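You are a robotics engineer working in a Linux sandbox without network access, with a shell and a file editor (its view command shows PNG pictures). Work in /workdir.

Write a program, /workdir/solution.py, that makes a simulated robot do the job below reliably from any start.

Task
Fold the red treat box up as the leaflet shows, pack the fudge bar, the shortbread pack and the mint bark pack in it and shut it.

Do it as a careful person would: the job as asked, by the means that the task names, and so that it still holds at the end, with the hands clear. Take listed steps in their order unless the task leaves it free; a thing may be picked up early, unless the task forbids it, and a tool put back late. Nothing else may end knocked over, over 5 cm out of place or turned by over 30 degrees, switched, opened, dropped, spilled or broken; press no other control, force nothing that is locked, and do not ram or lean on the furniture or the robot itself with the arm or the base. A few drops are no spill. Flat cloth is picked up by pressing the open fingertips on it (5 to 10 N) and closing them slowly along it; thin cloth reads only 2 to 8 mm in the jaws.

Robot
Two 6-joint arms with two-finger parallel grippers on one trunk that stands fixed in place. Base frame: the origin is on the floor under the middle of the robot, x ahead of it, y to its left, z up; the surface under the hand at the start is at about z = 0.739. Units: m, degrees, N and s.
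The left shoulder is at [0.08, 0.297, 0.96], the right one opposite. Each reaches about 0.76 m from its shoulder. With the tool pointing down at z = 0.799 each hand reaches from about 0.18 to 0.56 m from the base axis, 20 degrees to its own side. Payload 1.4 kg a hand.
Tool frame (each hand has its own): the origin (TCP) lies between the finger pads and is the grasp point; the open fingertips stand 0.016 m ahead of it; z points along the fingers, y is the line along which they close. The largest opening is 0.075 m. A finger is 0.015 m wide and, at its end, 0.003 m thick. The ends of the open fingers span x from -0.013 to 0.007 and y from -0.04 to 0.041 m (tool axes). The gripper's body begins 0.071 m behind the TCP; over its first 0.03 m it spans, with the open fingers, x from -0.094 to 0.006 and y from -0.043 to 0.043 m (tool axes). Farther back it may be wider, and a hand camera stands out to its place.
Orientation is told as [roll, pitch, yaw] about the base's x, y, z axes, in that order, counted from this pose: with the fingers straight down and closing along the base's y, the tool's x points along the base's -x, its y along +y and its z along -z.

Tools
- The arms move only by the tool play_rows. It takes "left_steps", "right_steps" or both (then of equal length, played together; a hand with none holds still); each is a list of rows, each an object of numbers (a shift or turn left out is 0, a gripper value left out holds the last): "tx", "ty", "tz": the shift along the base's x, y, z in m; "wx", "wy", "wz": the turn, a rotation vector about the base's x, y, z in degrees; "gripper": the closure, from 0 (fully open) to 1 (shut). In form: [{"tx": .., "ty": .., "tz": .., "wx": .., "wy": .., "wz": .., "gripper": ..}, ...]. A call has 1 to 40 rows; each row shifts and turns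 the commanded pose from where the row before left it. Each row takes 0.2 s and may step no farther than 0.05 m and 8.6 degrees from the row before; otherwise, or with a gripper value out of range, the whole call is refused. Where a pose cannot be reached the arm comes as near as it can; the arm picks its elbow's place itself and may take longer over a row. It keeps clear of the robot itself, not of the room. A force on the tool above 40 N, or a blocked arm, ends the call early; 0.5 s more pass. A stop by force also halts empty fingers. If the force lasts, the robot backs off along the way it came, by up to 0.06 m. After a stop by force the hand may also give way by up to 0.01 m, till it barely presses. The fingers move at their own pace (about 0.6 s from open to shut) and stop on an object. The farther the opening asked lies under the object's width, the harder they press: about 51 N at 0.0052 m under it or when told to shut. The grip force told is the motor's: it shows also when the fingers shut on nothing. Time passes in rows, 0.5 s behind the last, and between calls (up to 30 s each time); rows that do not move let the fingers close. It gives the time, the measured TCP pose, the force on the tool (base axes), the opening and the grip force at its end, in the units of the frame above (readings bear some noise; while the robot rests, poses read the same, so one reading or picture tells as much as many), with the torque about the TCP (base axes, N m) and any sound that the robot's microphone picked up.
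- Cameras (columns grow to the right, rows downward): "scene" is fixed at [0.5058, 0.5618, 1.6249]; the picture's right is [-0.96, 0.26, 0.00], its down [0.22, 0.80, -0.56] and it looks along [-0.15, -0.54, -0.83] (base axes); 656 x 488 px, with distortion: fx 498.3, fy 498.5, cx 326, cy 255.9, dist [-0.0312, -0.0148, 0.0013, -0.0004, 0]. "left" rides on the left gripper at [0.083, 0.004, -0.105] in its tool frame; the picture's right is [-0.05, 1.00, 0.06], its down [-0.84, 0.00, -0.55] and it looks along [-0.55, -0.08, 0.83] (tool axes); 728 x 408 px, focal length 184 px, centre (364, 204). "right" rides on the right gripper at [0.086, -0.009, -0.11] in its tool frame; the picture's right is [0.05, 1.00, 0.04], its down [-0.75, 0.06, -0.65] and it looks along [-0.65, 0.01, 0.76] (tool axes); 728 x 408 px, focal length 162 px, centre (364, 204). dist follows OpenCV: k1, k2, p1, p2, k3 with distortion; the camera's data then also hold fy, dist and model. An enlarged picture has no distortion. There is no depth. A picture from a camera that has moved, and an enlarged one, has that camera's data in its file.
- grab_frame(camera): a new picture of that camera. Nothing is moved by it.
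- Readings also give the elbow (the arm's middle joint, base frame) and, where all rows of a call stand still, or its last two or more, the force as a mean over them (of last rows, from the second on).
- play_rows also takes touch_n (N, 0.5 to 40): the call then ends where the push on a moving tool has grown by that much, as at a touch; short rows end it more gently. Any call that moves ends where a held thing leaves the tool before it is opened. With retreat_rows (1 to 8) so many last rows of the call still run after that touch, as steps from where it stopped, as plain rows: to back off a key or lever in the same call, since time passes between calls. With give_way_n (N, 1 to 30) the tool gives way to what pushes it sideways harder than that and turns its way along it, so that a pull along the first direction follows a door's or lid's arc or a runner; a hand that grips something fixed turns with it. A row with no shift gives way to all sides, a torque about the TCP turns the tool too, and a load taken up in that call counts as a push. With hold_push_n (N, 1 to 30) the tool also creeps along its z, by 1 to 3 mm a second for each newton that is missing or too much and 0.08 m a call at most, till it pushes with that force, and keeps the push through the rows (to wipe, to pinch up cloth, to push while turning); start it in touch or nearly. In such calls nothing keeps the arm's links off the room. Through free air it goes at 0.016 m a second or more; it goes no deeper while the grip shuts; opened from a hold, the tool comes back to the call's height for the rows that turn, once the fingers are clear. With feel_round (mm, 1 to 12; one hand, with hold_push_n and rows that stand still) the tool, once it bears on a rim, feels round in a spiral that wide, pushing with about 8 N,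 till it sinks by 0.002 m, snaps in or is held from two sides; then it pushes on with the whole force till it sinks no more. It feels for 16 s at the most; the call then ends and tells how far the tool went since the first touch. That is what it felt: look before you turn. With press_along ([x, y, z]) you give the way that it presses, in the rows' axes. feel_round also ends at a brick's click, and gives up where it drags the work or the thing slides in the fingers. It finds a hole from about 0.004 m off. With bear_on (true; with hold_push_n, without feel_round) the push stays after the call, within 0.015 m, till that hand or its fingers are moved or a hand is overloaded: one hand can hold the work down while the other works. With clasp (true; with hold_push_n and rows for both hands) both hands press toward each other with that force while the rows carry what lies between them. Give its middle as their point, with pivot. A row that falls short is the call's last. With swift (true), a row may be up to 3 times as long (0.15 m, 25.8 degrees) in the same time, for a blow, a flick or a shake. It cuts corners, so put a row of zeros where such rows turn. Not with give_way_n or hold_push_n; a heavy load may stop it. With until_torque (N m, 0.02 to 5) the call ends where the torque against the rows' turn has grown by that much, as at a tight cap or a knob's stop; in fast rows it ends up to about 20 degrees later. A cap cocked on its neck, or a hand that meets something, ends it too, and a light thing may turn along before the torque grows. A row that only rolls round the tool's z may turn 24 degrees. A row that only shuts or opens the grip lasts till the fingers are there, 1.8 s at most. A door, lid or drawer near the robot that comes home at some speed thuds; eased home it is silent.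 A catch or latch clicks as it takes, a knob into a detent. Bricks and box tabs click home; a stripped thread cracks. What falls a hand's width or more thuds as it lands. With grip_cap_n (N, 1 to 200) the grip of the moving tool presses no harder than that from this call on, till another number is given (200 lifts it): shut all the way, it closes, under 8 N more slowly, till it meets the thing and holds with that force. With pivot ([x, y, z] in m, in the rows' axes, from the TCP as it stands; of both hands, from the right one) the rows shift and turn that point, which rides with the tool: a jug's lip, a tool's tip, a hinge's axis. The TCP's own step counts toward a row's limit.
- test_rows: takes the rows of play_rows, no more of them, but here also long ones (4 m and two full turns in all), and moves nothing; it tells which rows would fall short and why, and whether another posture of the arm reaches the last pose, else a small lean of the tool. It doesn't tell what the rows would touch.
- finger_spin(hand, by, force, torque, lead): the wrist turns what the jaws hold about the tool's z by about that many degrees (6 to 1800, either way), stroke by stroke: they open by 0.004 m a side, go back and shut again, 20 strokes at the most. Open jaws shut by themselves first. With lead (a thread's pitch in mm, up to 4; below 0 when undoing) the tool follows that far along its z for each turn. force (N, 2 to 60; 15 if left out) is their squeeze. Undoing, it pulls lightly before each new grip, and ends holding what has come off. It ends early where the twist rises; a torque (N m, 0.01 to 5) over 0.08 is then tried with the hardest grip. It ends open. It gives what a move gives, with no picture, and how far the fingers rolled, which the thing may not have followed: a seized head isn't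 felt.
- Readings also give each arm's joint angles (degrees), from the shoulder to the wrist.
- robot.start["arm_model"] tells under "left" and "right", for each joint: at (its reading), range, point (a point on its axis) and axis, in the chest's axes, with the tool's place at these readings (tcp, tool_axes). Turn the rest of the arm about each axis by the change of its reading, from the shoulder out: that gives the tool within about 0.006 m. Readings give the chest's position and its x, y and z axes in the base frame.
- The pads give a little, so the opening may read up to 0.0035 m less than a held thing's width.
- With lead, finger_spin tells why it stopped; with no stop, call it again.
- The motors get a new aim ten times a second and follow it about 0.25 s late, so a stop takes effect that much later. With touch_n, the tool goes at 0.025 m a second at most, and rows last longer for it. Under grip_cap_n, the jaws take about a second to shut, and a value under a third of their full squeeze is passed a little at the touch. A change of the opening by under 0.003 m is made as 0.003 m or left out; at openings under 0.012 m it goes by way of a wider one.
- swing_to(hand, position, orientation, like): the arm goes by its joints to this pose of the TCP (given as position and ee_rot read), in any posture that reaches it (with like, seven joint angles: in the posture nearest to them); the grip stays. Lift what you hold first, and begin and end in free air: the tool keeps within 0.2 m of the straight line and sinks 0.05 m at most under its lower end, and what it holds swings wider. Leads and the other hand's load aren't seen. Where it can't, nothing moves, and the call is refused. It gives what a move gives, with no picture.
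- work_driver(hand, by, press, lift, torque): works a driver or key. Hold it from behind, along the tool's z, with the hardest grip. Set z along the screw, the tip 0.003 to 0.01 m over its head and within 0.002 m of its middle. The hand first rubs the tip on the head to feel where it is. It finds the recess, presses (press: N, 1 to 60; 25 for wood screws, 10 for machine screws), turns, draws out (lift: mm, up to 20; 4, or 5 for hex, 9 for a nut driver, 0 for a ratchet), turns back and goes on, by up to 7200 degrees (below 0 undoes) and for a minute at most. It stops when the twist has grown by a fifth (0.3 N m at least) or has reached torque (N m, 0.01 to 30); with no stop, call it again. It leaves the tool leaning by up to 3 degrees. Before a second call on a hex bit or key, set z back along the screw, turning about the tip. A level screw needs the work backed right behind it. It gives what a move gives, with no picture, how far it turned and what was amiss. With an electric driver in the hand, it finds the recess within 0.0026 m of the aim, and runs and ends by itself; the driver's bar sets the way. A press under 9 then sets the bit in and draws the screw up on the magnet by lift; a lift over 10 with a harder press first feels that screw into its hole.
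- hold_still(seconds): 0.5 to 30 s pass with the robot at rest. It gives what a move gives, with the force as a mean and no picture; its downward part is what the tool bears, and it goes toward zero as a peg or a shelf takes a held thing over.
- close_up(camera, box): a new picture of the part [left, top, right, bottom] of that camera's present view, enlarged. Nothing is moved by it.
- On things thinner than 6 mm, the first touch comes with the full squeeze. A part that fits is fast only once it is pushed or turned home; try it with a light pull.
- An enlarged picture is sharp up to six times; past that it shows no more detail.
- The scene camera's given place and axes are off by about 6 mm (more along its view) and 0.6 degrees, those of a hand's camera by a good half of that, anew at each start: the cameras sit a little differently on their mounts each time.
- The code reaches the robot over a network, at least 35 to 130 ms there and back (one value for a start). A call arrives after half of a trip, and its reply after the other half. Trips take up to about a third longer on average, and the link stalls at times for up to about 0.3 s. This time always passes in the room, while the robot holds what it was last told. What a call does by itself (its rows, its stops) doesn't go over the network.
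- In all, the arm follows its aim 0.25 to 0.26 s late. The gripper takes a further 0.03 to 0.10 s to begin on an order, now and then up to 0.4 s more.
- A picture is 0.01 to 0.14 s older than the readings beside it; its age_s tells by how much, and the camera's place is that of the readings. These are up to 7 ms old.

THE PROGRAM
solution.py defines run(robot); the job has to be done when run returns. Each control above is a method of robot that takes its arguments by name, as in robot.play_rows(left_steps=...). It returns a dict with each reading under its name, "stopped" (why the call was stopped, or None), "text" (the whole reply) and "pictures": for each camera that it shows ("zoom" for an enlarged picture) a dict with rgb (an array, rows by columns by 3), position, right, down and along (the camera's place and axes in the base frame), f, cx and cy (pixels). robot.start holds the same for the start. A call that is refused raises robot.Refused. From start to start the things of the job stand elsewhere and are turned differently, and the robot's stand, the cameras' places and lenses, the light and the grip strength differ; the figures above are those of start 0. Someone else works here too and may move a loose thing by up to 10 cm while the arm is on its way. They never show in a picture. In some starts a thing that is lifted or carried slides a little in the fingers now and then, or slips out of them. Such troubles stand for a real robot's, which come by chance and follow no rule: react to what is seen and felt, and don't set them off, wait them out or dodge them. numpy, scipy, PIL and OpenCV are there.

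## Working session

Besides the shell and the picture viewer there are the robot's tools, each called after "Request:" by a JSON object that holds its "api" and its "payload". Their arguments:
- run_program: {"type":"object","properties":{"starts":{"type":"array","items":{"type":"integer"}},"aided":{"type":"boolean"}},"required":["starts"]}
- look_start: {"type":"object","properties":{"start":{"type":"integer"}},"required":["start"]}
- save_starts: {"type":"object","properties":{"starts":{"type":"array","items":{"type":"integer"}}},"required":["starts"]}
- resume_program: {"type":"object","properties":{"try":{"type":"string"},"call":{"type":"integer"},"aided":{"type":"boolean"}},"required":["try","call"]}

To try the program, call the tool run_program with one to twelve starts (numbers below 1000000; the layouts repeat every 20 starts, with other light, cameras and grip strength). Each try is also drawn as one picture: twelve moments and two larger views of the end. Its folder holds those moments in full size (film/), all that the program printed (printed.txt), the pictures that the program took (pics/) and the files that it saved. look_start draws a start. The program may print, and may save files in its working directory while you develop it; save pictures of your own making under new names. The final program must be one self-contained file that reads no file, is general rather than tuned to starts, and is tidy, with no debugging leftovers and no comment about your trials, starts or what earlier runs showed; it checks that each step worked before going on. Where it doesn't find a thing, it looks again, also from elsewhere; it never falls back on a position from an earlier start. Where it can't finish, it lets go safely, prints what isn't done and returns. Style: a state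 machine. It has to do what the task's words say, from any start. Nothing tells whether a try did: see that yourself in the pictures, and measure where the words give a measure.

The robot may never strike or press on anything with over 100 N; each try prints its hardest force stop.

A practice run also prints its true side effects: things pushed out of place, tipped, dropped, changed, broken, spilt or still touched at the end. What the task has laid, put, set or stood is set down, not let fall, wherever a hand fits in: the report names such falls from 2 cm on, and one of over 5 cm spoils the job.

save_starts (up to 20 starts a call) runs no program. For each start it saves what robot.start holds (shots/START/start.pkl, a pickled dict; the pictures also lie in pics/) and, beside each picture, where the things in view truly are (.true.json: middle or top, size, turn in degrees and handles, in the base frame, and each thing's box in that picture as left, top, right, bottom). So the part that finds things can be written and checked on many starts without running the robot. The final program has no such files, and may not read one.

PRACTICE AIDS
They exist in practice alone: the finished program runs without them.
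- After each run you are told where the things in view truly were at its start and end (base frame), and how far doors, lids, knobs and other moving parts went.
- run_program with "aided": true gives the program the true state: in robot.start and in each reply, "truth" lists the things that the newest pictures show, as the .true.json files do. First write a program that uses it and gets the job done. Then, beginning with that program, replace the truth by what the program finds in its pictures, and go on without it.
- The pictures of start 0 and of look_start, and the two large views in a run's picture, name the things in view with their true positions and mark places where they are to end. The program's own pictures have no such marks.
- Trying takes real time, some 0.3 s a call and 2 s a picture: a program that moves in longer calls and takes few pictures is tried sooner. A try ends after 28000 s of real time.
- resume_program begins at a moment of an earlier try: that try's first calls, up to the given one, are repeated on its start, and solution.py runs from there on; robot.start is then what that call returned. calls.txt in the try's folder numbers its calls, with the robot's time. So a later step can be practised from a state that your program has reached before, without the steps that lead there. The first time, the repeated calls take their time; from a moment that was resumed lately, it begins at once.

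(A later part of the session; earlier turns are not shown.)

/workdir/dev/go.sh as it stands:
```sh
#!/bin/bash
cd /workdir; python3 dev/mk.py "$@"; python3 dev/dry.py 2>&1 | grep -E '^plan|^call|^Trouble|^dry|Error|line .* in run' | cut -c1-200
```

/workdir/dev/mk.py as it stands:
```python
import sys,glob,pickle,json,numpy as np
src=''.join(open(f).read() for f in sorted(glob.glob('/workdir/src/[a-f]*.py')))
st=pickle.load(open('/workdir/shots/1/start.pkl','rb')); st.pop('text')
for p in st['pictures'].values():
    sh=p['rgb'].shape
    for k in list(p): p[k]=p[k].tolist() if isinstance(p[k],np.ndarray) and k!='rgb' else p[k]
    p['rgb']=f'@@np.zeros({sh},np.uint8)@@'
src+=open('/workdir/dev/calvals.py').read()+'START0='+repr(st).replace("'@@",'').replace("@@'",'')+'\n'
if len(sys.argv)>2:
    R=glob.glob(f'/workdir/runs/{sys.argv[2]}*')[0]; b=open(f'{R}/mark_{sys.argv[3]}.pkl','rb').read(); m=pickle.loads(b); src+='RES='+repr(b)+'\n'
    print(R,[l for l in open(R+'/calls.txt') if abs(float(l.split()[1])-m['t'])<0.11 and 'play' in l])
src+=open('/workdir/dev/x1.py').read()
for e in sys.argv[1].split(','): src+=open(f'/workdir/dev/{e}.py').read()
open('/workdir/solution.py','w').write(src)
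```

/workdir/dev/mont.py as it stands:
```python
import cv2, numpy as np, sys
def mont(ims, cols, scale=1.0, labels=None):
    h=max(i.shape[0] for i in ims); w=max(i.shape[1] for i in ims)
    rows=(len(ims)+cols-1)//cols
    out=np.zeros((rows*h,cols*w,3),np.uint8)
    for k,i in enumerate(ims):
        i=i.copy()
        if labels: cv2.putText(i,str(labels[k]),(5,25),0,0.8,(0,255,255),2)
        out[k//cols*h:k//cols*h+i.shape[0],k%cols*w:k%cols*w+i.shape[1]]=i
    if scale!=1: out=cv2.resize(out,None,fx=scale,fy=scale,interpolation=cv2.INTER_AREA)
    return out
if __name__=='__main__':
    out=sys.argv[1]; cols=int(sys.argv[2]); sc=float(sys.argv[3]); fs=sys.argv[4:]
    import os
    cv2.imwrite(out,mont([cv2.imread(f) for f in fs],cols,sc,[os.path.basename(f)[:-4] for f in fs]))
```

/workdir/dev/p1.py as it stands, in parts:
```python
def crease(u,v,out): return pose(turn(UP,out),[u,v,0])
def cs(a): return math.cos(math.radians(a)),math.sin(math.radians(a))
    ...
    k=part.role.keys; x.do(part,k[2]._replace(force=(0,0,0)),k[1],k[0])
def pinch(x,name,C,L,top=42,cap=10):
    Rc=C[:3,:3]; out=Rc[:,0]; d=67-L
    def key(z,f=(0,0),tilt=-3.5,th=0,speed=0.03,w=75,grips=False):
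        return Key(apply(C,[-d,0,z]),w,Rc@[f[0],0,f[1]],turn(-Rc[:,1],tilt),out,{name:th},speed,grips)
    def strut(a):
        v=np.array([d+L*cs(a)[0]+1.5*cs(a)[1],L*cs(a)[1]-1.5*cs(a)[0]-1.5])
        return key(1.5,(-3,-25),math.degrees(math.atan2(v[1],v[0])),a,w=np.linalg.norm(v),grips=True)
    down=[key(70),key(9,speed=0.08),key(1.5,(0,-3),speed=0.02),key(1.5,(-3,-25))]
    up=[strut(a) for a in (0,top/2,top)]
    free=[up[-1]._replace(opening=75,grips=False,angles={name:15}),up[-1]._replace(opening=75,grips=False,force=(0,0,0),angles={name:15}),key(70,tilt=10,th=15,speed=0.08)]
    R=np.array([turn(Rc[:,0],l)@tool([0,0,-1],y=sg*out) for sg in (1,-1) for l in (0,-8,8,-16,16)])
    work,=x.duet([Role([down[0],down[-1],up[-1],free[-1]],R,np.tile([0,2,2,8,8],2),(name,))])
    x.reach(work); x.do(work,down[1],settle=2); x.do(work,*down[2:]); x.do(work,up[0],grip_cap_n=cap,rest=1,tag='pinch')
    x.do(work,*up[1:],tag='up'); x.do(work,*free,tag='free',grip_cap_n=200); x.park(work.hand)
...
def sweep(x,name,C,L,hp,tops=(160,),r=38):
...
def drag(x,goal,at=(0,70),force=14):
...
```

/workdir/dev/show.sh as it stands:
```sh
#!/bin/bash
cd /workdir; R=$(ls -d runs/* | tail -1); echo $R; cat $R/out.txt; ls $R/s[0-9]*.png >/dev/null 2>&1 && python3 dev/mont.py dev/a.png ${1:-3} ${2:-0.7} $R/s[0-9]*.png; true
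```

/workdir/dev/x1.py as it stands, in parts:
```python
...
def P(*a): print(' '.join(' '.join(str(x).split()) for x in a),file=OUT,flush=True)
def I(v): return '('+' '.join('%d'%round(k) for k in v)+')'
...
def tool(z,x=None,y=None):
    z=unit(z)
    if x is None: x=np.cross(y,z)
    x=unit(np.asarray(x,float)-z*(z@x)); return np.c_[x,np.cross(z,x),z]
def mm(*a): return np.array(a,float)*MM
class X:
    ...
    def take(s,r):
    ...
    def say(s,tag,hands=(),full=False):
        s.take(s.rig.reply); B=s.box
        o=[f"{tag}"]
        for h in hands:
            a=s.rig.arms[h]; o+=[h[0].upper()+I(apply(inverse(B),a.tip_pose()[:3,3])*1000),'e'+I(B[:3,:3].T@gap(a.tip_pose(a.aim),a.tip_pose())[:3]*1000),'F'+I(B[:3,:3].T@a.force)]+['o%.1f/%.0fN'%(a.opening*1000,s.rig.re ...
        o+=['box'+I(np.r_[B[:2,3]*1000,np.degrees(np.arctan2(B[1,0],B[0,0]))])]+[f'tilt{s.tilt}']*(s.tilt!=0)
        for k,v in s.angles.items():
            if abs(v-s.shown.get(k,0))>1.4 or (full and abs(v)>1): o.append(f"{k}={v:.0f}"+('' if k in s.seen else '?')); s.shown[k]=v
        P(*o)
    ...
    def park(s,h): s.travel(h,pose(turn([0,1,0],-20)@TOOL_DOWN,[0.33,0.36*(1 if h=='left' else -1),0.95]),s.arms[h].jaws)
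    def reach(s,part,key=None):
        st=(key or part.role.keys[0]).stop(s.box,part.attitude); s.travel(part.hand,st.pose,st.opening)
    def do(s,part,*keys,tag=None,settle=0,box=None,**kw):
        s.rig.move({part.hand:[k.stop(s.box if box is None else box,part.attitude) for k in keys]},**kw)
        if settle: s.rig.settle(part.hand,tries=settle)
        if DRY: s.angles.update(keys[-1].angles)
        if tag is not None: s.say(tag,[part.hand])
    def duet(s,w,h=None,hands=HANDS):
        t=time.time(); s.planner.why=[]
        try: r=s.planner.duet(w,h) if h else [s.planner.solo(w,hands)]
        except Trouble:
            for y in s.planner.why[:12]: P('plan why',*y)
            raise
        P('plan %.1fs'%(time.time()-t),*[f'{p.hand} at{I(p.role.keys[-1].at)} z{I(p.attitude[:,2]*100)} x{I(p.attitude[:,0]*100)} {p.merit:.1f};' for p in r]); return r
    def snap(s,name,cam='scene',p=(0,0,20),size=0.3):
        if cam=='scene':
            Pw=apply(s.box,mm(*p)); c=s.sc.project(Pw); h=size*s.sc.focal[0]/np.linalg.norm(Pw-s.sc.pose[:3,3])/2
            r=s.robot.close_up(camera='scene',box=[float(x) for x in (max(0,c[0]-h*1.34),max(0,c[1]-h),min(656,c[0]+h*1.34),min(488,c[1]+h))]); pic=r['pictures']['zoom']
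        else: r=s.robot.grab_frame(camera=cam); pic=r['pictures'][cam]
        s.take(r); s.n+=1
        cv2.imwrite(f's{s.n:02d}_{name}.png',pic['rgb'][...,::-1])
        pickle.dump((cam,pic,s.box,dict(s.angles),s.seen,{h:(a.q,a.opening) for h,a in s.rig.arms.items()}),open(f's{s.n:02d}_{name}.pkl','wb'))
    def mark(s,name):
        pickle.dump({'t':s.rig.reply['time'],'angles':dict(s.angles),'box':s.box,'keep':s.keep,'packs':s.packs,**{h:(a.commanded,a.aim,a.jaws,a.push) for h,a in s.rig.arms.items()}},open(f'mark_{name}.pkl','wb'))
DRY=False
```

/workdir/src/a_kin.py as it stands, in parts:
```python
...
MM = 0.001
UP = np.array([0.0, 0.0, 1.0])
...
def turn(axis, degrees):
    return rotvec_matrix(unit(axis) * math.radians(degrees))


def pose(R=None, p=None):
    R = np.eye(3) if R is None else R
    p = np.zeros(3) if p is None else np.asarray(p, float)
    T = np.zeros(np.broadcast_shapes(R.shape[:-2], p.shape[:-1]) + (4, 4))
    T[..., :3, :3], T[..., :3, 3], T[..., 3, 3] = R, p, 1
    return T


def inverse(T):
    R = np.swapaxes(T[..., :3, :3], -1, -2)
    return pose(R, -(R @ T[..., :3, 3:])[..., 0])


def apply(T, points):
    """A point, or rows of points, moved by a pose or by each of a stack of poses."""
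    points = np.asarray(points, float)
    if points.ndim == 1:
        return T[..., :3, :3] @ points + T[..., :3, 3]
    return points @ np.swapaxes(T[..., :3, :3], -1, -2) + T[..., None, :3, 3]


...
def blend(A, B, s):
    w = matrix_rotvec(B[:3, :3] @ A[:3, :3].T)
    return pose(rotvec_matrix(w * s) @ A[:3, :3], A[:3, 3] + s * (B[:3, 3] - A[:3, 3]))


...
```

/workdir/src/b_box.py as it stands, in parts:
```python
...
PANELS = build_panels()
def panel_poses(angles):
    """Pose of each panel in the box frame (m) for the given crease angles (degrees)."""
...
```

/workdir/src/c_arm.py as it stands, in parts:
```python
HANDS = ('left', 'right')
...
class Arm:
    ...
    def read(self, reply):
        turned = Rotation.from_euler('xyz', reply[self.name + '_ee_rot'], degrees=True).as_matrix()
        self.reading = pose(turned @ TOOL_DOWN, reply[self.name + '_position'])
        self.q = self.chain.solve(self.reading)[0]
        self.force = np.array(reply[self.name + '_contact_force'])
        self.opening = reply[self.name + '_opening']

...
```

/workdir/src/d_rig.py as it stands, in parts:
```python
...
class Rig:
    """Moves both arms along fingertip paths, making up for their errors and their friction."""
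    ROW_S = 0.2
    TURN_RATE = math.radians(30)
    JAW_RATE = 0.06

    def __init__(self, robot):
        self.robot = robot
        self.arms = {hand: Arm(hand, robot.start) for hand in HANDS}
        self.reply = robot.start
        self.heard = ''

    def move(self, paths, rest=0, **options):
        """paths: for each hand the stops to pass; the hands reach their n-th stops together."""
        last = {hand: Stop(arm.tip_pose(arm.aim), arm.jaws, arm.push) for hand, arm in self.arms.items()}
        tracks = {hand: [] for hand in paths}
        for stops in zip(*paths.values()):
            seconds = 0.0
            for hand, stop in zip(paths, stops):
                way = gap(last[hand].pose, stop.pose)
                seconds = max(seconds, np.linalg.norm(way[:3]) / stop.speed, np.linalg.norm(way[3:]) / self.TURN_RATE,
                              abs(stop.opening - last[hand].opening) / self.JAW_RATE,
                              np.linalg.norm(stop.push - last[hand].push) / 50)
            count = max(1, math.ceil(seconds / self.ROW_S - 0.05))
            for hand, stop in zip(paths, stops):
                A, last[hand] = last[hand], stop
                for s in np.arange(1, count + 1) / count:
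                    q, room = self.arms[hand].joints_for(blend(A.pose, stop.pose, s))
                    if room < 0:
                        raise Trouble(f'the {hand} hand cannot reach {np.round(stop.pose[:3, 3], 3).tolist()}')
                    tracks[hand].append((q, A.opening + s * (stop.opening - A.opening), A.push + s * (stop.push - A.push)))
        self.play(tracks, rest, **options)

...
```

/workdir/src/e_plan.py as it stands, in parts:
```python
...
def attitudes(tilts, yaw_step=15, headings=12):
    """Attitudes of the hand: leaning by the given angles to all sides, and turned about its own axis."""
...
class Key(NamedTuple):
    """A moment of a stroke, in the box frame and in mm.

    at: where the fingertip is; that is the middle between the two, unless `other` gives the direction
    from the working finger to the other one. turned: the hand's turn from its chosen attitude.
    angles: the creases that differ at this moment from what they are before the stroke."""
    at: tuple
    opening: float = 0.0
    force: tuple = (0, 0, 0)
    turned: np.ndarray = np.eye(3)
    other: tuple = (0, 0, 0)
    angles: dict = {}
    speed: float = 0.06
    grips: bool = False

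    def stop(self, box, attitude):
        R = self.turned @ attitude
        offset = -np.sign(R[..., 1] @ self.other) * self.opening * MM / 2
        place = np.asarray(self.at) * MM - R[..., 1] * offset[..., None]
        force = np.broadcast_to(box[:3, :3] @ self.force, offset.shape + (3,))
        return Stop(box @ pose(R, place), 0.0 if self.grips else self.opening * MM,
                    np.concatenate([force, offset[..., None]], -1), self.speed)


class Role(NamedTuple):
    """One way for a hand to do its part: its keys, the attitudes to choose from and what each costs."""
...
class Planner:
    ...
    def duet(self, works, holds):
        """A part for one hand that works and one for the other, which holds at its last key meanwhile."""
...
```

Request:
{"api": "run_program", "payload": {"starts": [1], "aided": true}}

```text
start 1: the program ran to its end; ended at 147 s after 90 calls; force stops 0; side effects: none; picture: runs/028_start1/film.png
truly, at the start (base frame, m): red treat box middle [0.365, 0.037, 0.74], turned -179.0 degrees; fudge bar middle [0.206, 0.441, 0.749], turned -117.0 degrees; red treat box inside top [0.365, 0.035, 0.742], turned -179.0 degrees; shortbread pack middle [0.525, 0.138, 0.748], turned -92.0 degrees; mint bark pack middle [0.586, -0.322, 0.748], turned 9.0 degrees; red treat box wall top middle [0.363, 0.181, 0.74], turned to -0.0 degrees (shut 90.0, open 0.0); red treat box front wall middle [0.363, 0.153, 0.74], turned to -0.0 degrees (shut 90.0, open 0.0); red treat box inner wall middle [0.362, 0.208, 0.74], turned to 0.0 degrees (shut 90.0, open 0.0); red treat box right front ear middle [0.252, 0.153, 0.74], turned to -0.0 degrees (shut 90.0, open 0.0); red treat box left front ear middle [0.474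, 0.156, 0.74], turned to -0.0 degrees (shut 90.0, open 0.0); red treat box right back ear middle [0.255, -0.081, 0.74], turned to 0.0 degrees (shut 90.0, open 0.0); red treat box right side middle [0.253, 0.035, 0.74], turned to 0.0 degrees (shut 90.0, open 0.0); red treat box back wall middle [0.366, -0.08, 0.74], turned to -0.0 degrees (shut 90.0, open 0.0); red treat box left side middle [0.476, 0.038, 0.74], turned to 0.0 degrees (shut 90.0, open 0.0); red treat box right lid wing middle [0.267, -0.195, 0.74], turned to 0.0 degrees (shut 90.0, open 0.0); red treat box lid middle [0.368, -0.191, 0.74], turned to 0.0 degrees (shut 90.0, open 0.0)
truly, at the end (base frame, m): red treat box middle [0.348, 0.028, 0.74], turned 178.0 degrees; fudge bar middle [0.206, 0.441, 0.749], turned -117.0 degrees; red treat box inside top [0.348, 0.026, 0.742], turned 178.0 degrees; shortbread pack middle [0.525, 0.138, 0.748], turned -92.0 degrees; mint bark pack middle [0.586, -0.322, 0.748], turned 9.0 degrees; red treat box lid flap middle [0.338, -0.306, 0.74], turned to 0.8 degrees (shut 90.0, open 0.0); red treat box inner wall middle [0.353, 0.199, 0.74], turned to 0.0 degrees (shut 90.0, open 0.0); red treat box lid middle [0.341, -0.199, 0.74], turned to 0.0 degrees (shut 90.0, open 0.0); red treat box right lid wing middle [0.24, -0.2, 0.74], turned to 0.1 degrees (shut 90.0, open 0.0); red treat box wall top middle [0.352, 0.172, 0.74], turned to 0.0 degrees (shut 90.0, open 0.0); red treat box left lid wing middle [0.442, -0.206, 0.741], turned to 1.7 degrees (shut 90.0, open 0.0); red treat box front wall middle [0.351, 0.144, 0.74], turned to 0.0 degrees (shut 90.0, open 0.0); red treat box right front ear middle [0.24, 0.148, 0.74], turned to 0.0 degrees (shut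 90.0, open 0.0); red treat box left front ear middle [0.462, 0.142, 0.74], turned to 0.0 degrees (shut 90.0, open 0.0); red treat box back wall middle [0.344, -0.089, 0.74], turned to -0.0 degrees (shut 90.0, open 0.0); red treat box right back ear middle [0.234, -0.085, 0.74], turned to 0.0 degrees (shut 90.0, open 0.0)
truly, parts that move: red treat box wall top turns from 90 (shut) to 0 (open) degrees: -0 at the start, -0 to -0 on the way, 0 at the end; red treat box front wall turns from 90 (shut) to 0 (open) degrees: -0 at the start, -0 to -0 on the way, 0 at the end; red treat box inner wall turns from 90 (shut) to 0 (open) degrees: 0 at the start, 0 to 0 on the way, 0 at the end; red treat box right front ear turns from 90 (shut) to 0 (open) degrees: -0 at the start, -0 to -0 on the way, 0 at the end; red treat box left front ear turns from 90 (shut) to 0 (open) degrees: -0 at the start, -0 to -0 on the way, 0 at the end; red treat box right back ear turns from 90 (shut) to 0 (open) degrees: 0 at the start, 0 to 0 on the way, 0 at the end; red treat box right side turns from 90 (shut) to 0 (open) degrees: 0 at the start, 0 to 0 on the way, 0 at the end; red treat box back wall turns from 90 (shut) to 0 (open) degrees: -0 at the start, -0.1 to -0 on the way, -0 at the end
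```

```bash
cd /workdir; dev/show.sh 3 0.6
```

```text
runs/028_start1
start box(365 37 -179)
wing- -3 -30 xz-0.5 : t-2.9 d31 z-1 o74.6/0 a0| t-2.3 d31 z-1 o66.4/14 a1| t6.5 d33 z-1 o65.8/10 a15| (1 0)
wing- -3 -15 xz-0.3 : t-3.5 d32 z-1 o74.4/0 a0| t-2.6 d31 z-1 o65.6/14 a0| t6.5 d32 z-2 o64.9/10 a16| (1 -1)
wing- -3 15 xz0.3 : t-2.9 d31 z-1 o74.8/0 a0| t-2.4 d31 z-2 o66.9/14 a1| t5.0 d31 z-2 o56.1/0 a1| (1 1)
wing- -3 30 xz0.5 : t-2.4 d27 z-1 o75.0/0 a1| t-2.8 d26 z-1 o63.1/5 a1| t2.2 d22 z-1 o58.1/11 a7| (-18 -1)
flap -1 0 xz0.0 : t-0.8 d27 z-1 o74.6/0 a0| t-1.5 d28 z-1 o66.0/7 a1| t5.9 d29 z-0 o65.1/11 a13| (-3 0)
flap -3 0 xz0.0 : t-2.1 d27 z-1 o74.6/0 a0| t-2.3 d28 z-0 o65.8/6 a0| t6.2 d28 z-0 o64.9/12 a15| (0 -1)
flap -5 0 xz0.0 : t-2.5 d27 z-0 o74.8/0 a0| t-2.6 d27 z-1 o65.6/9 a0| t6.7 d26 z-0 o62.9/12 a15| (0 -3)
flap -7 0 xz0.0 : t-4.0 d26 z1 o74.6/0 a0| t-2.8 d20 z-1 o58.3/7 a0| t7.2 d20 z-0 o56.8/3 a15| (0 -3)
flap -3 -15 xz0.3 : t-1.8 d26 z0 o74.6/0 a0| t-2.0 d28 z0 o64.5/15 a0| t6.4 d28 z1 o63.8/11 a14| (0 1)
flap -3 15 xz-0.3 : t-2.0 d28 z-1 o74.4/0 a0| t-2.1 d28 z-0 o66.0/12 a0| t5.7 d29 z1 o65.1/8 a14| (-1 0)
flap -3 30 xz-0.5 : t-2.0 d29 z-1 o74.6/0 a1| t-2.0 d29 z-1 o70.0/8 a1| t5.7 d31 z0 o66.7/20 a13| (0 -1)
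end box(348 28 178) wing-=2
```

```bash
cd /workdir
python3 - <<'E'
s=open('src/d_rig.py').read()
s=s.replace("""                seconds = max(seconds, np.linalg.norm(way[:3]) / stop.speed, np.linalg.norm(way[3:]) / self.TURN_RATE,""",
"""                seconds = max(seconds, np.linalg.norm(way[:3]) / stop.speed, np.linalg.norm(way[3:]) * 0.12 / stop.speed,""").replace("    TURN_RATE = math.radians(30)\n","")
open('src/d_rig.py','w').write(s)
s=open('src/e_plan.py').read()
s=s.replace("    grips: bool = False","    squeeze: float = 0.0").replace("0.0 if self.grips else self.opening * MM,","max(self.opening - self.squeeze, 0) * MM,")
open('src/e_plan.py','w').write(s)
s=open('dev/p1.py').read()
a=s.index('def pinch'); b=s.index('PUSH=')
s=s[:a]+'''def pinch(x,name,C,L,top=44,cap=12):
    Rc=C[:3,:3]; out=Rc[:,0]; d=68-L
    def key(z,f=(0,0),tilt=-3,th=0,speed=0.03,w=75,sq=0):
        return Key(apply(C,[-d,0,z]),w,Rc@[f[0],0,f[1]],turn(-Rc[:,1],tilt),out,{name:th},speed,sq)
    def strut(a):
        v=np.array([d+L*cs(a)[0]+1.5*cs(a)[1],L*cs(a)[1]-1.5*cs(a)[0]-1.5])
        return key(1.5,(-6,-24),math.degrees(math.atan2(v[1],v[0]))-0.5,a,0.02,np.linalg.norm(v),12+a/5)
    down=[key(60,tilt=5),key(8,speed=0.08),key(1.5,(0,-3),speed=0.02),key(1.5,(0,-24)),key(1.5,(-6,-24))]
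    up=[strut(a) for a in (0,top/2,top)]
    free=[up[-1]._replace(opening=75,squeeze=0,force=(0,0,-20),angles={name:15}),up[-1]._replace(opening=75,squeeze=0,force=(0,0,0),angles={name:15}),key(60,tilt=10,th=15,speed=0.08)]
    R=np.array([tool([0,0,-1],y=sg*out)@turn([0,1,0],-l) for sg in (1,-1) for l in (0,10,20,30)])
    work,=x.duet([Role([down[0],down[-1],up[-1],free[-1]],R,np.tile([0,0.5,1.5,4],2),(name,))])
    x.reach(work); x.do(work,down[1],settle=2); x.do(work,*down[2:]); x.do(work,up[0],grip_cap_n=cap,rest=4,tag='pinch')
    x.do(work,*up[1:],tag='up'); x.do(work,*free,tag='free',grip_cap_n=200); x.park(work.hand)
'''+s[b:s.index('FLAT=')]+'''def drag(x,goal,name='side-',v=60):
    D=inverse(x.box)@pose(turn(UP,goal[2]),[goal[0],goal[1],x.box[2,3]]); B=x.box.copy()
    F=panel_poses(x.angles)[name]; sg=1 if name[-1]=='+' else -1
    def key(s,r,w,lift=0,speed=0.06):
        T=blend(np.eye(4),D,s); return Key(apply(T@F,mm(sg*(86.5+r),v,0))/MM+UP*lift,w,turned=T[:3,:3],speed=speed)
    k=[key(0,75,30),key(0,28,30),key(0,28,0),key(0,28,0,3),key(0.5,28,0,3),key(1,28,0,3),key(1,28,0),key(1,28,30),key(1,75,30)]
    R=np.array([F[:3,:3]@tool([-sg,0,0],y=[0,0,s_])@turn([0,1,0],l) for s_ in (1,-1) for l in (0,15,-15,30,-30)])
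    work,=x.duet([Role([k[0],k[1],k[5],k[-1]],R,np.tile([0,1,1,3,3],2),tuple(PANELS))])
    x.reach(work); x.do(work,k[1],settle=1); x.do(work,k[2],grip_cap_n=200,rest=2,tag='grip'); x.do(work,*k[3:7],box=B,tag='dragged'); x.do(work,*k[7:],box=B,tag='free')
    if DRY: x.box=B@D; x.robot.start['truth'].clear()
    x.park(work.hand)
'''
open('dev/p1.py','w').write(s)
E
cat > dev/e10.py <<'E'

def run(robot):
    x=X(robot); x.say('start')
    for h in HANDS: x.park(h)
    pinch(x,'side-',crease(-86.5,-20,180),49)
    sweep(x,'side-',crease(-86.5,-20,180),49,[(u,v,0) for u in (0,50) for v in (50,80)],(150,165))
    x.mark('far')
    drag(x,(0.40,0.02,-180))
    pinch(x,'side+',crease(86.5,-20,0),49)
    sweep(x,'side+',crease(86.5,-45,0),49,[(u,v,0) for u in (0,-40,30) for v in (50,80)],(160,))
    x.snap('end'); x.mark('sides')
E
dev/go.sh p1,e10
```

```text
call 46 room 26.1 deg arms 81 trunk -1
dry ok
plan 0.0s left at(-68 -20 60) z(0 0 -100) x(0 -100 0) -0.0;
plan 1.2s left at(-102 -20 75) z(0 41 -91) x(26 -88 -39) -0.9; right at(50 80 2) z(0 -26 -97) x(26 -93 25) -0.1;
plan 0.0s right at(-127 79 75) z(8 -26 -96) x(2 97 -26) -1.0;
plan 0.0s left at(68 -20 60) z(0 0 -100) x(0 -100 0) -0.0;
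plan 1.7s left at(102 -45 75) z(0 59 -81) x(0 -81 -59) -3.1; right at(0 80 2) z(0 0 -100) x(97 -26 0) -0.0;
```

Request:
{"api": "run_program", "payload": {"starts": [1], "aided": true}}

```text
start 1: the program crashed; ended at 65 s after 27 calls; force stops 0; side effects: none; picture: runs/029_start1/film.png
truly, at the start (base frame, m): red treat box middle [0.365, 0.037, 0.74], turned -179.0 degrees; fudge bar middle [0.206, 0.441, 0.749], turned -117.0 degrees; red treat box inside top [0.365, 0.035, 0.742], turned -179.0 degrees; shortbread pack middle [0.525, 0.138, 0.748], turned -92.0 degrees; mint bark pack middle [0.586, -0.322, 0.748], turned 9.0 degrees; red treat box wall top middle [0.363, 0.181, 0.74], turned to -0.0 degrees (shut 90.0, open 0.0); red treat box front wall middle [0.363, 0.153, 0.74], turned to -0.0 degrees (shut 90.0, open 0.0); red treat box inner wall middle [0.362, 0.208, 0.74], turned to 0.0 degrees (shut 90.0, open 0.0); red treat box right front ear middle [0.252, 0.153, 0.74], turned to -0.0 degrees (shut 90.0, open 0.0); red treat box left front ear middle [0.474, 0.156, 0.74], turned to -0.0 degrees (shut 90.0, open 0.0); red treat box right back ear middle [0.255, -0.081, 0.74], turned to 0.0 degrees (shut 90.0, open 0.0); red treat box right side middle [0.253, 0.035, 0.74], turned to 0.0 degrees (shut 90.0, open 0.0); red treat box back wall middle [0.366, -0.08, 0.74], turned to -0.0 degrees (shut 90.0, open 0.0); red treat box left side middle [0.476, 0.038, 0.74], turned to 0.0 degrees (shut 90.0, open 0.0); red treat box right lid wing middle [0.267, -0.195, 0.74], turned to 0.0 degrees (shut 90.0, open 0.0); red treat box lid middle [0.368, -0.191, 0.74], turned to 0.0 degrees (shut 90.0, open 0.0)
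truly, at the end (base frame, m): red treat box middle [0.343, 0.046, 0.74], turned -168.0 degrees; fudge bar middle [0.206, 0.441, 0.749], turned -117.0 degrees; red treat box inside top [0.344, 0.044, 0.742], turned -168.0 degrees; shortbread pack middle [0.537, 0.188, 0.748], turned -92.0 degrees; mint bark pack middle [0.586, -0.322, 0.748], turned 9.0 degrees; red treat box lid flap middle [0.411, -0.281, 0.74], turned to 0.0 degrees (shut 90.0, open 0.0); red treat box inner wall middle [0.309, 0.214, 0.74], turned to 0.0 degrees (shut 90.0, open 0.0); red treat box right lid wing middle [0.291, -0.201, 0.74], turned to 0.0 degrees (shut 90.0, open 0.0); red treat box wall top middle [0.314, 0.187, 0.74], turned to 0.0 degrees (shut 90.0, open 0.0); red treat box left front ear middle [0.423, 0.182, 0.755], turned to 0.0 degrees (shut 90.0, open 0.0); red treat box lid middle [0.389, -0.177, 0.74], turned to -0.0 degrees (shut 90.0, open 0.0); red treat box front wall middle [0.32, 0.159, 0.74], turned to -0.0 degrees (shut 90.0, open 0.0); red treat box right front ear middle [0.211, 0.138, 0.74], turned to 0.0 degrees (shut 90.0, open 0.0); red treat box left lid wing middle [0.489, -0.16, 0.74], turned to 0.0 degrees (shut 90.0, open 0.0); red treat box right back ear middle [0.258, -0.09, 0.741], turned to 1.2 degrees (shut 90.0, open 0.0); red treat box back wall middle [0.367, -0.068, 0.74], turned to 0.0 degrees (shut 90.0, open 0.0)
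truly, parts that move: red treat box wall top turns from 90 (shut) to 0 (open) degrees: -0 at the start, -0 to -0 on the way, 0 at the end; red treat box front wall turns from 90 (shut) to 0 (open) degrees: -0 at the start, -0 to -0 on the way, -0 at the end; red treat box inner wall turns from 90 (shut) to 0 (open) degrees: 0 at the start, 0 to 0 on the way, 0 at the end; red treat box right front ear turns from 90 (shut) to 0 (open) degrees: -0 at the start, -0 to -0 on the way, 0 at the end; red treat box left front ear turns from 90 (shut) to 0 (open) degrees: -0 at the start, -0 to -0 on the way, 0 at the end; red treat box right back ear turns from 90 (shut) to 0 (open) degrees: 0 at the start, 0 to 1.2 on the way, 1.2 at the end; red treat box right side turns from 90 (shut) to 0 (open) degrees: 0 at the start, 0 to 0 on the way, 0 at the end; red treat box back wall turns from 90 (shut) to 0 (open) degrees: -0 at the start, -0 to -0 on the way, 0 at the end
Traceback (most recent call last):
  File "solution.py", line 826, in run
    drag(x,(0.40,0.02,-180))
    ~~~~^^^^^^^^^^^^^^^^^^^^
  File "solution.py", line 815, in drag
    work,=x.duet([Role([k[0],k[1],k[5],k[-1]],R,np.tile([0,1,1,3,3],2),tuple(PANELS))])
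          ~~~~~~^^^^^^^^^^^^^^^^^^^^^^^^^^^^^^^^^^^^^^^^^^^^^^^^^^^^^^^^^^^^^^^^^^^^^^^
  File "solution.py", line 751, in duet
    try: r=s.planner.duet(w,h) if h else [s.planner.solo(w,hands)]
                                          ~~~~~~~~~~~~~~^^^^^^^^^
  File "solution.py", line 620, in solo
    raise Trouble('no hand can do this from where it stands')
<run_path>.Trouble: no hand can do this from where it stands
```

```bash
cd /workdir; dev/show.sh 3 0.6
```

```text
runs/029_start1
start box(365 37 -179)
plan 0.0s left at(-68 -20 60) z(0 0 -100) x(0 -100 0) -0.1;
pinch L(-97 -18 -5) e(4 3 -5) F(-10 3 22) o66.2/14N box(366 37 -179)
up L(-90 -17 10) e(6 3 -7) F(-6 -2 24) o60.1/9N box(365 37 -179) side-=43
free L(-114 -16 69) e(-9 4 3) F(9 -7 1) box(365 37 -179) side-=17
plan 1.1s left at(-102 -20 75) z(0 59 -81) x(0 -81 -59) -1.1; right at(50 80 2) z(13 -22 -97) x(85 -47 22) -0.1;
hold R(55 84 0) e(5 4 -2) F(1 -1 22) box(365 37 -179)
down L(-146 -21 1) e(3 -1 1) F(4 -2 5) box(365 37 -179)
edge L(-135 -18 3) e(-3 2 -7) F(-13 2 -2) box(365 37 -179)
edge L(-129 -17 18) e(-15 -8 -14) F(-12 0 -3) box(358 40 -176) side-=36
top150 L(-109 -16 33) e(-45 -4 13) F(-7 -7 10) box(351 43 -172) side-=66
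free L(-117 -16 41) e(-8 -4 -1) F(6 -3 0) box(345 45 -169) side-=58
top165 L(-115 -14 35) e(-64 6 24) F(-8 -4 9) box(345 45 -169) side-=51
free L(-105 -17 43) e(-1 0 1) F(6 -4 1) box(343 46 -168) side-=38
parked box(343 46 -168)
plan why left (-146 60 46) [ 0 10 10 10] [ -50. 231. 1000. 1000.]
plan why right (-146 60 46) [ 0 10 10 10] [-146. 199. 1000. 1000.]
```

```bash
cd /workdir
python3 - <<'E'
s=open('dev/p1.py').read()
a=s.index('def pinch'); b=s.index('def drag')
s=s[:a]+'''def fold_round(x,name,C,L,a0,top,T=33,cap=12,dmax=99):
    Rc=C[:3,:3]; out=Rc[:,0]; d=min(68-L*cs(a0)[0]-1.5*cs(a0)[1],L,dmax); t0=-3 if a0<10 else -1
    def key(z,f=(0,0),tilt=t0,th=a0,speed=0.04,w=75,sq=0):
        return Key(apply(C,[-d,0,z]),w,Rc@[f[0],0,f[1]],turn(-Rc[:,1],tilt),out,{name:th},speed,sq)
    if d*cs(T)[1]<17: top=min(top,86+T)
    w_end=(d*cs(top)[1]+3)/cs(top-T)[1] if top>90+T else d*cs(T)[0]+L*cs(top-T)[0]+1.5
    h=L*cs(a0-t0)[1]-d*cs(t0)[1]
    def strut(t):
        th=t+math.degrees(math.asin(min(1,(h+d*cs(t)[1])/L))); w=np.clip(d*cs(t)[0]+L*cs(th-t)[0],w_end,75)
        return key(1.5,(-6,-24),t,th,0.02 if a0<35 else 0.04,w,min(12,w-w_end))
    down=[key(62,tilt=5),key(8,speed=0.08),key(1.5,(0,-3),speed=0.02),key(1.5,(0,-24)),key(1.5,(-6,-24))]
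    up=[strut(t) for t in (t0,T/2,T)]
    R=np.array([tool([0,0,-1],y=sg*out)@turn([0,1,0],-l) for sg in (1,-1) for l in (0,10,20,30)])
    work,=x.duet([Role([down[0],down[-1],up[-1],key(1.5,(-4,-24),T,top,w=w_end)],R,np.tile([0,0.5,1.5,4],2),(name,'inner','top'))],quiet=a0>5)
    arm=x.arms[work.hand]
    x.reach(work); x.do(work,down[1],settle=2); x.do(work,*down[2:]); x.do(work,up[0],grip_cap_n=cap,rest=4); o=[arm.opening]
    x.do(work,*up[1:]); o+=[arm.opening]
    while o[-1]>(w_end+3)*MM and a0>10 and (len(o)<3 or o[-2]-o[-1]>0.004):
        w=max(o[-1]/MM-14,w_end); x.do(work,key(1.5,(-4,-24),T,top,w=w,sq=1),rest=2); o+=[arm.opening]
    x.say(f'd{d:.0f} top{top:.0f} w{w_end:.0f} '+I(np.array(o)/MM),[work.hand])
    x.do(work,key(1.5,(0,-18),T),key(1.5,(0,-15),8,speed=0.08),key(1.5,(0,0),8),key(62,tilt=8,speed=0.08),grip_cap_n=200); x.say(' rest')
    if DRY: x.angles[name]=min(0.64*(top-18),a0*2+18)
    return work.hand
def fold(x,name,C,L,goal=90,**k):
    for i in range(6):
        a=x.angles[name]+x.angles['top']*(name=='inner')
        if a>goal-5: break
        h=fold_round(x,name,C,L,a,min(goal/0.64+18,172),**k)
    x.park(h)
PUSH=attitudes((0,12,24,36))
'''+s[b:]
open('dev/p1.py','w').write(s)
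s=open('dev/x1.py').read()
s=s.replace("hands=HANDS):","hands=HANDS,quiet=False):").replace("        P('plan %.1fs'","        if quiet: return r\n        P('plan %.1fs'")
s=s.replace("""        s.take(s.rig.reply); B=s.box
""","""        s.take(s.rig.reply); B=s.box
""")
s+='''def run(robot):
    x=X(robot)
    try: main(x)
    except Trouble as e:
        P('TROUBLE',e)
        if DRY: raise
        x.say('at',HANDS,True); x.snap('trouble')
'''
open('dev/x1.py','w').write(s)
E
cat > dev/e10.py <<'E'

def main(x):
    for h in HANDS: x.park(h)
    fold(x,'side-',crease(-86.5,0,180),49)
    x.mark('far')
    drag(x,(0.40,0.02,-180))
    fold(x,'side+',crease(86.5,-30,0),49)
    x.snap('end'); x.mark('sides')
E
dev/go.sh p1,e10
```

```text
dry ok
plan 0.0s left at(-68 0 2) z(0 0 -100) x(0 -100 0) -0.0;
plan 0.0s right at(-120 79 75) z(0 -26 -97) x(0 97 -26) -1.0;
plan 0.0s left at(68 -30 2) z(0 17 -98) x(0 -98 -17) -0.5;
```

Request:
{"api": "run_program", "payload": {"starts": [1], "aided": true}}

```text
start 1: the program ran to its end; ended at 27 s after 12 calls; force stops 1, the hardest at 40 N; side effects: treat box is still touched; picture: runs/030_start1/film.png
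truly, at the start (base frame, m): red treat box middle [0.365, 0.037, 0.74], turned -179.0 degrees; fudge bar middle [0.206, 0.441, 0.749], turned -117.0 degrees; red treat box inside top [0.365, 0.035, 0.742], turned -179.0 degrees; shortbread pack middle [0.525, 0.138, 0.748], turned -92.0 degrees; mint bark pack middle [0.586, -0.322, 0.748], turned 9.0 degrees; red treat box wall top middle [0.363, 0.181, 0.74], turned to -0.0 degrees (shut 90.0, open 0.0); red treat box front wall middle [0.363, 0.153, 0.74], turned to -0.0 degrees (shut 90.0, open 0.0); red treat box inner wall middle [0.362, 0.208, 0.74], turned to 0.0 degrees (shut 90.0, open 0.0); red treat box right front ear middle [0.252, 0.153, 0.74], turned to -0.0 degrees (shut 90.0, open 0.0); red treat box left front ear middle [0.474, 0.156, 0.74], turned to -0.0 degrees (shut 90.0, open 0.0); red treat box right back ear middle [0.255, -0.081, 0.74], turned to 0.0 degrees (shut 90.0, open 0.0); red treat box right side middle [0.253, 0.035, 0.74], turned to 0.0 degrees (shut 90.0, open 0.0); red treat box back wall middle [0.366, -0.08, 0.74], turned to -0.0 degrees (shut 90.0, open 0.0); red treat box left side middle [0.476, 0.038, 0.74], turned to 0.0 degrees (shut 90.0, open 0.0); red treat box right lid wing middle [0.267, -0.195, 0.74], turned to 0.0 degrees (shut 90.0, open 0.0); red treat box lid middle [0.368, -0.191, 0.74], turned to 0.0 degrees (shut 90.0, open 0.0)
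truly, at the end (base frame, m): red treat box middle [0.366, 0.037, 0.74], turned -179.0 degrees; fudge bar middle [0.206, 0.441, 0.749], turned -117.0 degrees; red treat box inside top [0.366, 0.035, 0.742], turned -179.0 degrees; shortbread pack middle [0.525, 0.138, 0.748], turned -92.0 degrees; mint bark pack middle [0.586, -0.322, 0.748], turned 9.0 degrees; red treat box left side middle [0.476, 0.038, 0.749], turned to 20.6 degrees (shut 90.0, open 0.0); red treat box left front ear middle [0.474, 0.155, 0.749], turned to 0.0 degrees (shut 90.0, open 0.0); red treat box left back ear middle [0.477, -0.078, 0.749], turned to 0.0 degrees (shut 90.0, open 0.0); red treat box front wall middle [0.365, 0.153, 0.74], turned to 0.0 degrees (shut 90.0, open 0.0); red treat box back wall middle [0.367, -0.079, 0.74], turned to 0.0 degrees (shut 90.0, open 0.0); red treat box wall top middle [0.364, 0.181, 0.74], turned to -0.0 degrees (shut 90.0, open 0.0); red treat box inner wall middle [0.364, 0.208, 0.74], turned to -0.0 degrees (shut 90.0, open 0.0); red treat box right side middle [0.255, 0.035, 0.74], turned to 0.0 degrees (shut 90.0, open 0.0); red treat box left lid wing middle [0.47, -0.193, 0.74], turned to 0.0 degrees (shut 90.0, open 0.0); treat box leaflet middle [0.679, 0.13, 0.871], turned -88.0 degrees; red treat box lid flap middle [0.37, -0.297, 0.74], turned to 0.0 degrees (shut 90.0, open 0.0)
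truly, parts that move: red treat box wall top turns from 90 (shut) to 0 (open) degrees: -0 at the start, -0 to -0 on the way, -0 at the end; red treat box front wall turns from 90 (shut) to 0 (open) degrees: -0 at the start, -0 to -0 on the way, 0 at the end; red treat box inner wall turns from 90 (shut) to 0 (open) degrees: 0 at the start, 0 to 0 on the way, -0 at the end; red treat box right front ear turns from 90 (shut) to 0 (open) degrees: -0 at the start, -0 to -0 on the way, 0 at the end; red treat box left front ear turns from 90 (shut) to 0 (open) degrees: -0 at the start, -0 to -0 on the way, 0 at the end; red treat box right back ear turns from 90 (shut) to 0 (open) degrees: 0 at the start, 0 to 0 on the way, 0 at the end; red treat box right side turns from 90 (shut) to 0 (open) degrees: 0 at the start, 0 to 0 on the way, 0 at the end; red treat box back wall turns from 90 (shut) to 0 (open) degrees: -0 at the start, -0 to -0 on the way, 0 at the end
```

```bash
cd /workdir; dev/show.sh 3 0.7
```

```text
runs/030_start1
plan 0.0s left at(-68 0 2) z(0 0 -100) x(0 -100 0) -0.0;
d19 top119 w21 (68 60) L(-87 3 12) e(5 3 -7) F(-3 -2 27) o59.8/8N box(366 37 -179) side-=49
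rest box(366 37 -179) side-=21
NOTE 26.8 ['stopped in row 4 (left hand): the force on the tool passed its limit at 40 N (the readings are from after the stop); the commanded pose is now the measured one']
TROUBLE a hand fell short of its path
at L(-100 -1 0) e(0 0 0) F(0 1 1) R(42 396 208) e(1 0 -2) F(1 1 0) box(366 37 -179) side-=21
```

```bash
cd /workdir; tail -5 runs/030_start1/calls.txt | cut -c1-200; sed -i 's/,-24)/,-19)/g; s/cap=12/cap=11/; s/(0,-18)/(0,-15)/' dev/p1.py; sed -i 's|last\[hand\].push) / 50|last[hand].push) / 30|' src/d_rig.py; dev/go.sh p1,e10 | head -3
```

```text
8 22.7 s play_rows
9 24.0 s play_rows
10 25.4 s play_rows
11 26.8 s play_rows
12 26.9 s close_up
dry ok
plan 0.0s left at(-68 0 2) z(0 0 -100) x(0 -100 0) -0.0;
plan 0.0s right at(-120 79 75) z(0 -26 -97) x(0 97 -26) -1.0;
```

Request:
{"api": "run_program", "payload": {"starts": [1], "aided": true}}

```text
start 1: the program ran to its end; ended at 194 s after 92 calls; force stops 1, the hardest at 40 N; side effects: treat box is still touched; treat box right side is still touched; picture: runs/031_start1/film.png
truly, at the start (base frame, m): red treat box middle [0.365, 0.037, 0.74], turned -179.0 degrees; fudge bar middle [0.206, 0.441, 0.749], turned -117.0 degrees; red treat box inside top [0.365, 0.035, 0.742], turned -179.0 degrees; shortbread pack middle [0.525, 0.138, 0.748], turned -92.0 degrees; mint bark pack middle [0.586, -0.322, 0.748], turned 9.0 degrees; red treat box wall top middle [0.363, 0.181, 0.74], turned to -0.0 degrees (shut 90.0, open 0.0); red treat box front wall middle [0.363, 0.153, 0.74], turned to -0.0 degrees (shut 90.0, open 0.0); red treat box inner wall middle [0.362, 0.208, 0.74], turned to 0.0 degrees (shut 90.0, open 0.0); red treat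 box right front ear middle [0.252, 0.153, 0.74], turned to -0.0 degrees (shut 90.0, open 0.0); red treat box left front ear middle [0.474, 0.156, 0.74], turned to -0.0 degrees (shut 90.0, open 0.0); red treat box right back ear middle [0.255, -0.081, 0.74], turned to 0.0 degrees (shut 90.0, open 0.0); red treat box right side middle [0.253, 0.035, 0.74], turned to 0.0 degrees (shut 90.0, open 0.0); red treat box back wall middle [0.366, -0.08, 0.74], turned to -0.0 degrees (shut 90.0, open 0.0); red treat box left side middle [0.476, 0.038, 0.74], turned to 0.0 degrees (shut 90.0, open 0.0); red treat box right lid wing middle [0.267, -0.195, 0.74], turned to 0.0 degrees (shut 90.0, open 0.0); red treat box lid middle [0.368, -0.191, 0.74], turned to 0.0 degrees (shut 90.0, open 0.0)
truly, at the end (base frame, m): red treat box middle [0.427, 0.021, 0.74], turned 177.0 degrees; fudge bar middle [0.206, 0.441, 0.749], turned -117.0 degrees; red treat box inside top [0.427, 0.019, 0.742], turned 177.0 degrees; shortbread pack middle [0.544, 0.137, 0.748], turned -94.0 degrees; mint bark pack middle [0.586, -0.322, 0.748], turned 9.0 degrees; red treat box right side middle [0.327, 0.026, 0.761], turned to 58.2 degrees (shut 90.0, open 0.0); red treat box right front ear middle [0.333, 0.143, 0.761], turned to 0.1 degrees (shut 90.0, open 0.0); red treat box front wall middle [0.432, 0.137, 0.74], turned to 0.4 degrees (shut 90.0, open 0.0); red treat box wall top middle [0.434, 0.165, 0.741], turned to -0.1 degrees (shut 90.0, open 0.0); red treat box right back ear middle [0.322, -0.09, 0.761], turned to 0.2 degrees (shut 90.0, open 0.0); red treat box inner wall middle [0.435, 0.192, 0.741], turned to -0.0 degrees (shut 90.0, open 0.0); red treat box back wall middle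 [0.421, -0.095, 0.74], turned to 0.0 degrees (shut 90.0, open 0.0); red treat box left side middle [0.517, 0.017, 0.765], turned to 81.5 degrees (shut 90.0, open 0.0); red treat box left front ear middle [0.523, 0.134, 0.764], turned to -1.2 degrees (shut 90.0, open 0.0); red treat box left back ear middle [0.514, -0.099, 0.764], turned to -4.4 degrees (shut 90.0, open 0.0); red treat box lid flap middle [0.411, -0.312, 0.74], turned to 0.0 degrees (shut 90.0, open 0.0)
truly, parts that move: red treat box wall top turns from 90 (shut) to 0 (open) degrees: -0 at the start, -0.1 to -0 on the way, -0.1 at the end; red treat box front wall turns from 90 (shut) to 0 (open) degrees: -0 at the start, -0 to 0.4 on the way, 0.4 at the end; red treat box inner wall turns from 90 (shut) to 0 (open) degrees: 0 at the start, 0 to 0 on the way, -0 at the end; red treat box right front ear turns from 90 (shut) to 0 (open) degrees: -0 at the start, -0 to 0.1 on the way, 0.1 at the end; red treat box left front ear turns from 90 (shut) to 0 (open) degrees: -0 at the start, -21.3 to 0.6 on the way, -1.2 at the end; red treat box right back ear turns from 90 (shut) to 0 (open) degrees: 0 at the start, 0 to 0.2 on the way, 0.2 at the end; red treat box right side turns from 90 (shut) to 0 (open) degrees: 0 at the start, 0 to 58.5 on the way, 58.2 at the end; red treat box back wall turns from 90 (shut) to 0 (open) degrees: -0 at the start, -0.3 to 0.1 on the way, 0 at the end
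```

```bash
cd /workdir; dev/show.sh 3 0.7
```

```text
runs/031_start1
plan 0.0s left at(-68 0 2) z(0 0 -100) x(0 -100 0) -0.0;
d19 top119 w21 (67 55) L(-93 3 12) e(2 4 -7) F(-5 -1 19) o54.6/8N box(364 37 -179) side-=44
rest box(363 36 -179) side-=17
d21 top119 w22 (70 52 43 43) L(-99 3 9) e(-8 5 0) F(-6 -2 22) o42.9/11N box(350 34 -179) side-=56
rest box(345 32 -179) side-=30
d25 top119 w26 (68 38 25) L(-71 3 3) e(3 3 -5) F(-2 -1 24) o24.6/0N box(344 32 -179) side-=114
rest box(344 32 -179) side-=57
d40 top159 w22 (55 26 21) L(-56 3 3) e(1 3 -4) F(0 -3 24) o20.9/6N box(343 32 -179) front ear-=-15 side-=142 back ear-=-15
rest box(343 32 -178) front ear-=1 side-=77 back ear-=1
d49 top159 w26 (53 35 27) L(-49 1 4) e(7 2 -4) F(1 -2 26) o26.6/6N box(335 30 -178) front ear-=-18 side-=143 back ear-=-18
rest box(335 30 -178) front ear-=-3 side-=80 back ear-=-3
d49 top159 w26 (53 34 26) L(-49 3 4) e(6 4 -4) F(1 -3 26) o26.4/6N box(328 29 -178) front ear-=-21 side-=144 back ear-=-21
rest box(328 29 -178) front ear-=-4 side-=82 back ear-=-4
plan 0.0s right at(-167 74 74) z(12 -50 -86) x(7 87 -50) -3.0;
grip R(-91 60 26) e(-1 0 -2) F(1 0 1) o2.2/55N box(327 29 -178)
dragged R(-91 60 26) e(1 1 -2) F(8 2 2) o2.2/55N box(399 20 180)
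free R(-98 61 65) e(0 2 -9) F(2 0 -3) o29.7/0N box(399 20 180)
plan 0.0s left at(68 -30 2) z(0 17 -98) x(0 -98 -17) -0.5;
d19 top119 w21 (64 51) L(93 -35 14) e(-1 -5 -4) F(9 2 15) o51.0/0N box(399 20 180) side+=11
rest box(399 20 180)
d20 top119 w21 (64 48 33 21) L(93 -37 6) e(7 -11 -2) F(8 1 16) o21.1/0N box(409 21 179) side+=15
rest box(410 21 179) front ear-=-3 side+=14
d20 top119 w22 (64 48 44) L(101 -36 14) e(11 -8 3) F(8 1 16) o43.8/10N box(419 21 178) side+=48
rest box(420 21 178) side+=22
NOTE 194.0 ['stopped in row 19 (left hand): the force on the tool passed its limit at 40 N (the readings are from after the stop); the commanded pose is now the measured one']
TROUBLE a hand fell short of its path
at L(100 -34 15) e(0 0 0) F(-7 4 1) o45.8/2N R(80 384 209) e(1 -1 -1) F(-1 0 0) o29.7/0N box(427 21 177) front ear-=-1 side+=58 side-=82 back ear-=-4
```

```bash
cd /workdir
python3 - <<'E'
s=open('dev/p1.py').read()
s=s.replace("return key(1.5,(-6,-19),t,th,0.02 if a0<35 else 0.04,w,min(12,w-w_end))","return key(1.5,(-6 if t<0 and a0<10 else -3,-20),t,th,0.02 if a0<35 else 0.04,w,min(12,w-w_end))")
s=s.replace("key(1.5,(0,-19)),key(1.5,(-6,-19))]","key(1.5,(0,-20)),key(1.5,(-6 if a0<10 else -3,-20))]")
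s=s.replace("up=[strut(t) for t in (t0,T/2,T)]","ts=np.linspace(t0,T,int(T/11)+1); up=[strut(t) for t in ts]")
s=s.replace("    x.do(work,*up[1:]); o+=[arm.opening]\n","""    log=[]
    for t,k in zip(ts[1:],up[1:]):
        x.do(work,k,grip_cap_n=float(np.clip(11-0.2*t,3.5,11)),rest=1); x.take(x.rig.reply); log.append('%.0f/%.0f:%.0f'%(arm.opening/MM,x.rig.reply[work.hand+'_gripper_force'],x.angles[name]))
    o+=[arm.opening]
""")
s=s.replace("(-4,-19),T,top,w=w,sq=1),rest=2)","(-3,-20),T,top,w=w,sq=1),rest=2,grip_cap_n=8)").replace("and a0>10 and","and a0>27 and").replace("w{w_end:.0f} '+I(","w{w_end:.0f} '+' '.join(log)+I(")
s=s.replace("""        h=fold_round(x,name,C,L,a,min(goal/0.64+18,172),**k)
""","""        h=fold_round(x,name,C,L,a,min(goal/0.64+24,172),**{**k,**({'T':33} if a>27 else {})})
""")
open('dev/p1.py','w').write(s)
E
cat > dev/e10.py <<'E'

def main(x):
    for h in HANDS: x.park(h)
    fold(x,'side-',crease(-86.5,0,180),49,goal=82,T=44)
    x.mark('far')
    drag(x,(0.40,0.02,-180))
    fold(x,'side+',crease(86.5,-30,0),49,goal=82)
    x.snap('end'); x.mark('sides')
E
dev/go.sh p1,e10
```

```text
dry ok
plan 0.0s left at(-68 0 2) z(0 0 -100) x(0 -100 0) -0.4;
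plan 0.0s right at(-126 79 75) z(7 -26 -96) x(2 97 -26) -1.0;
plan 0.0s left at(68 -30 2) z(0 17 -98) x(0 -98 -17) -0.5;
```

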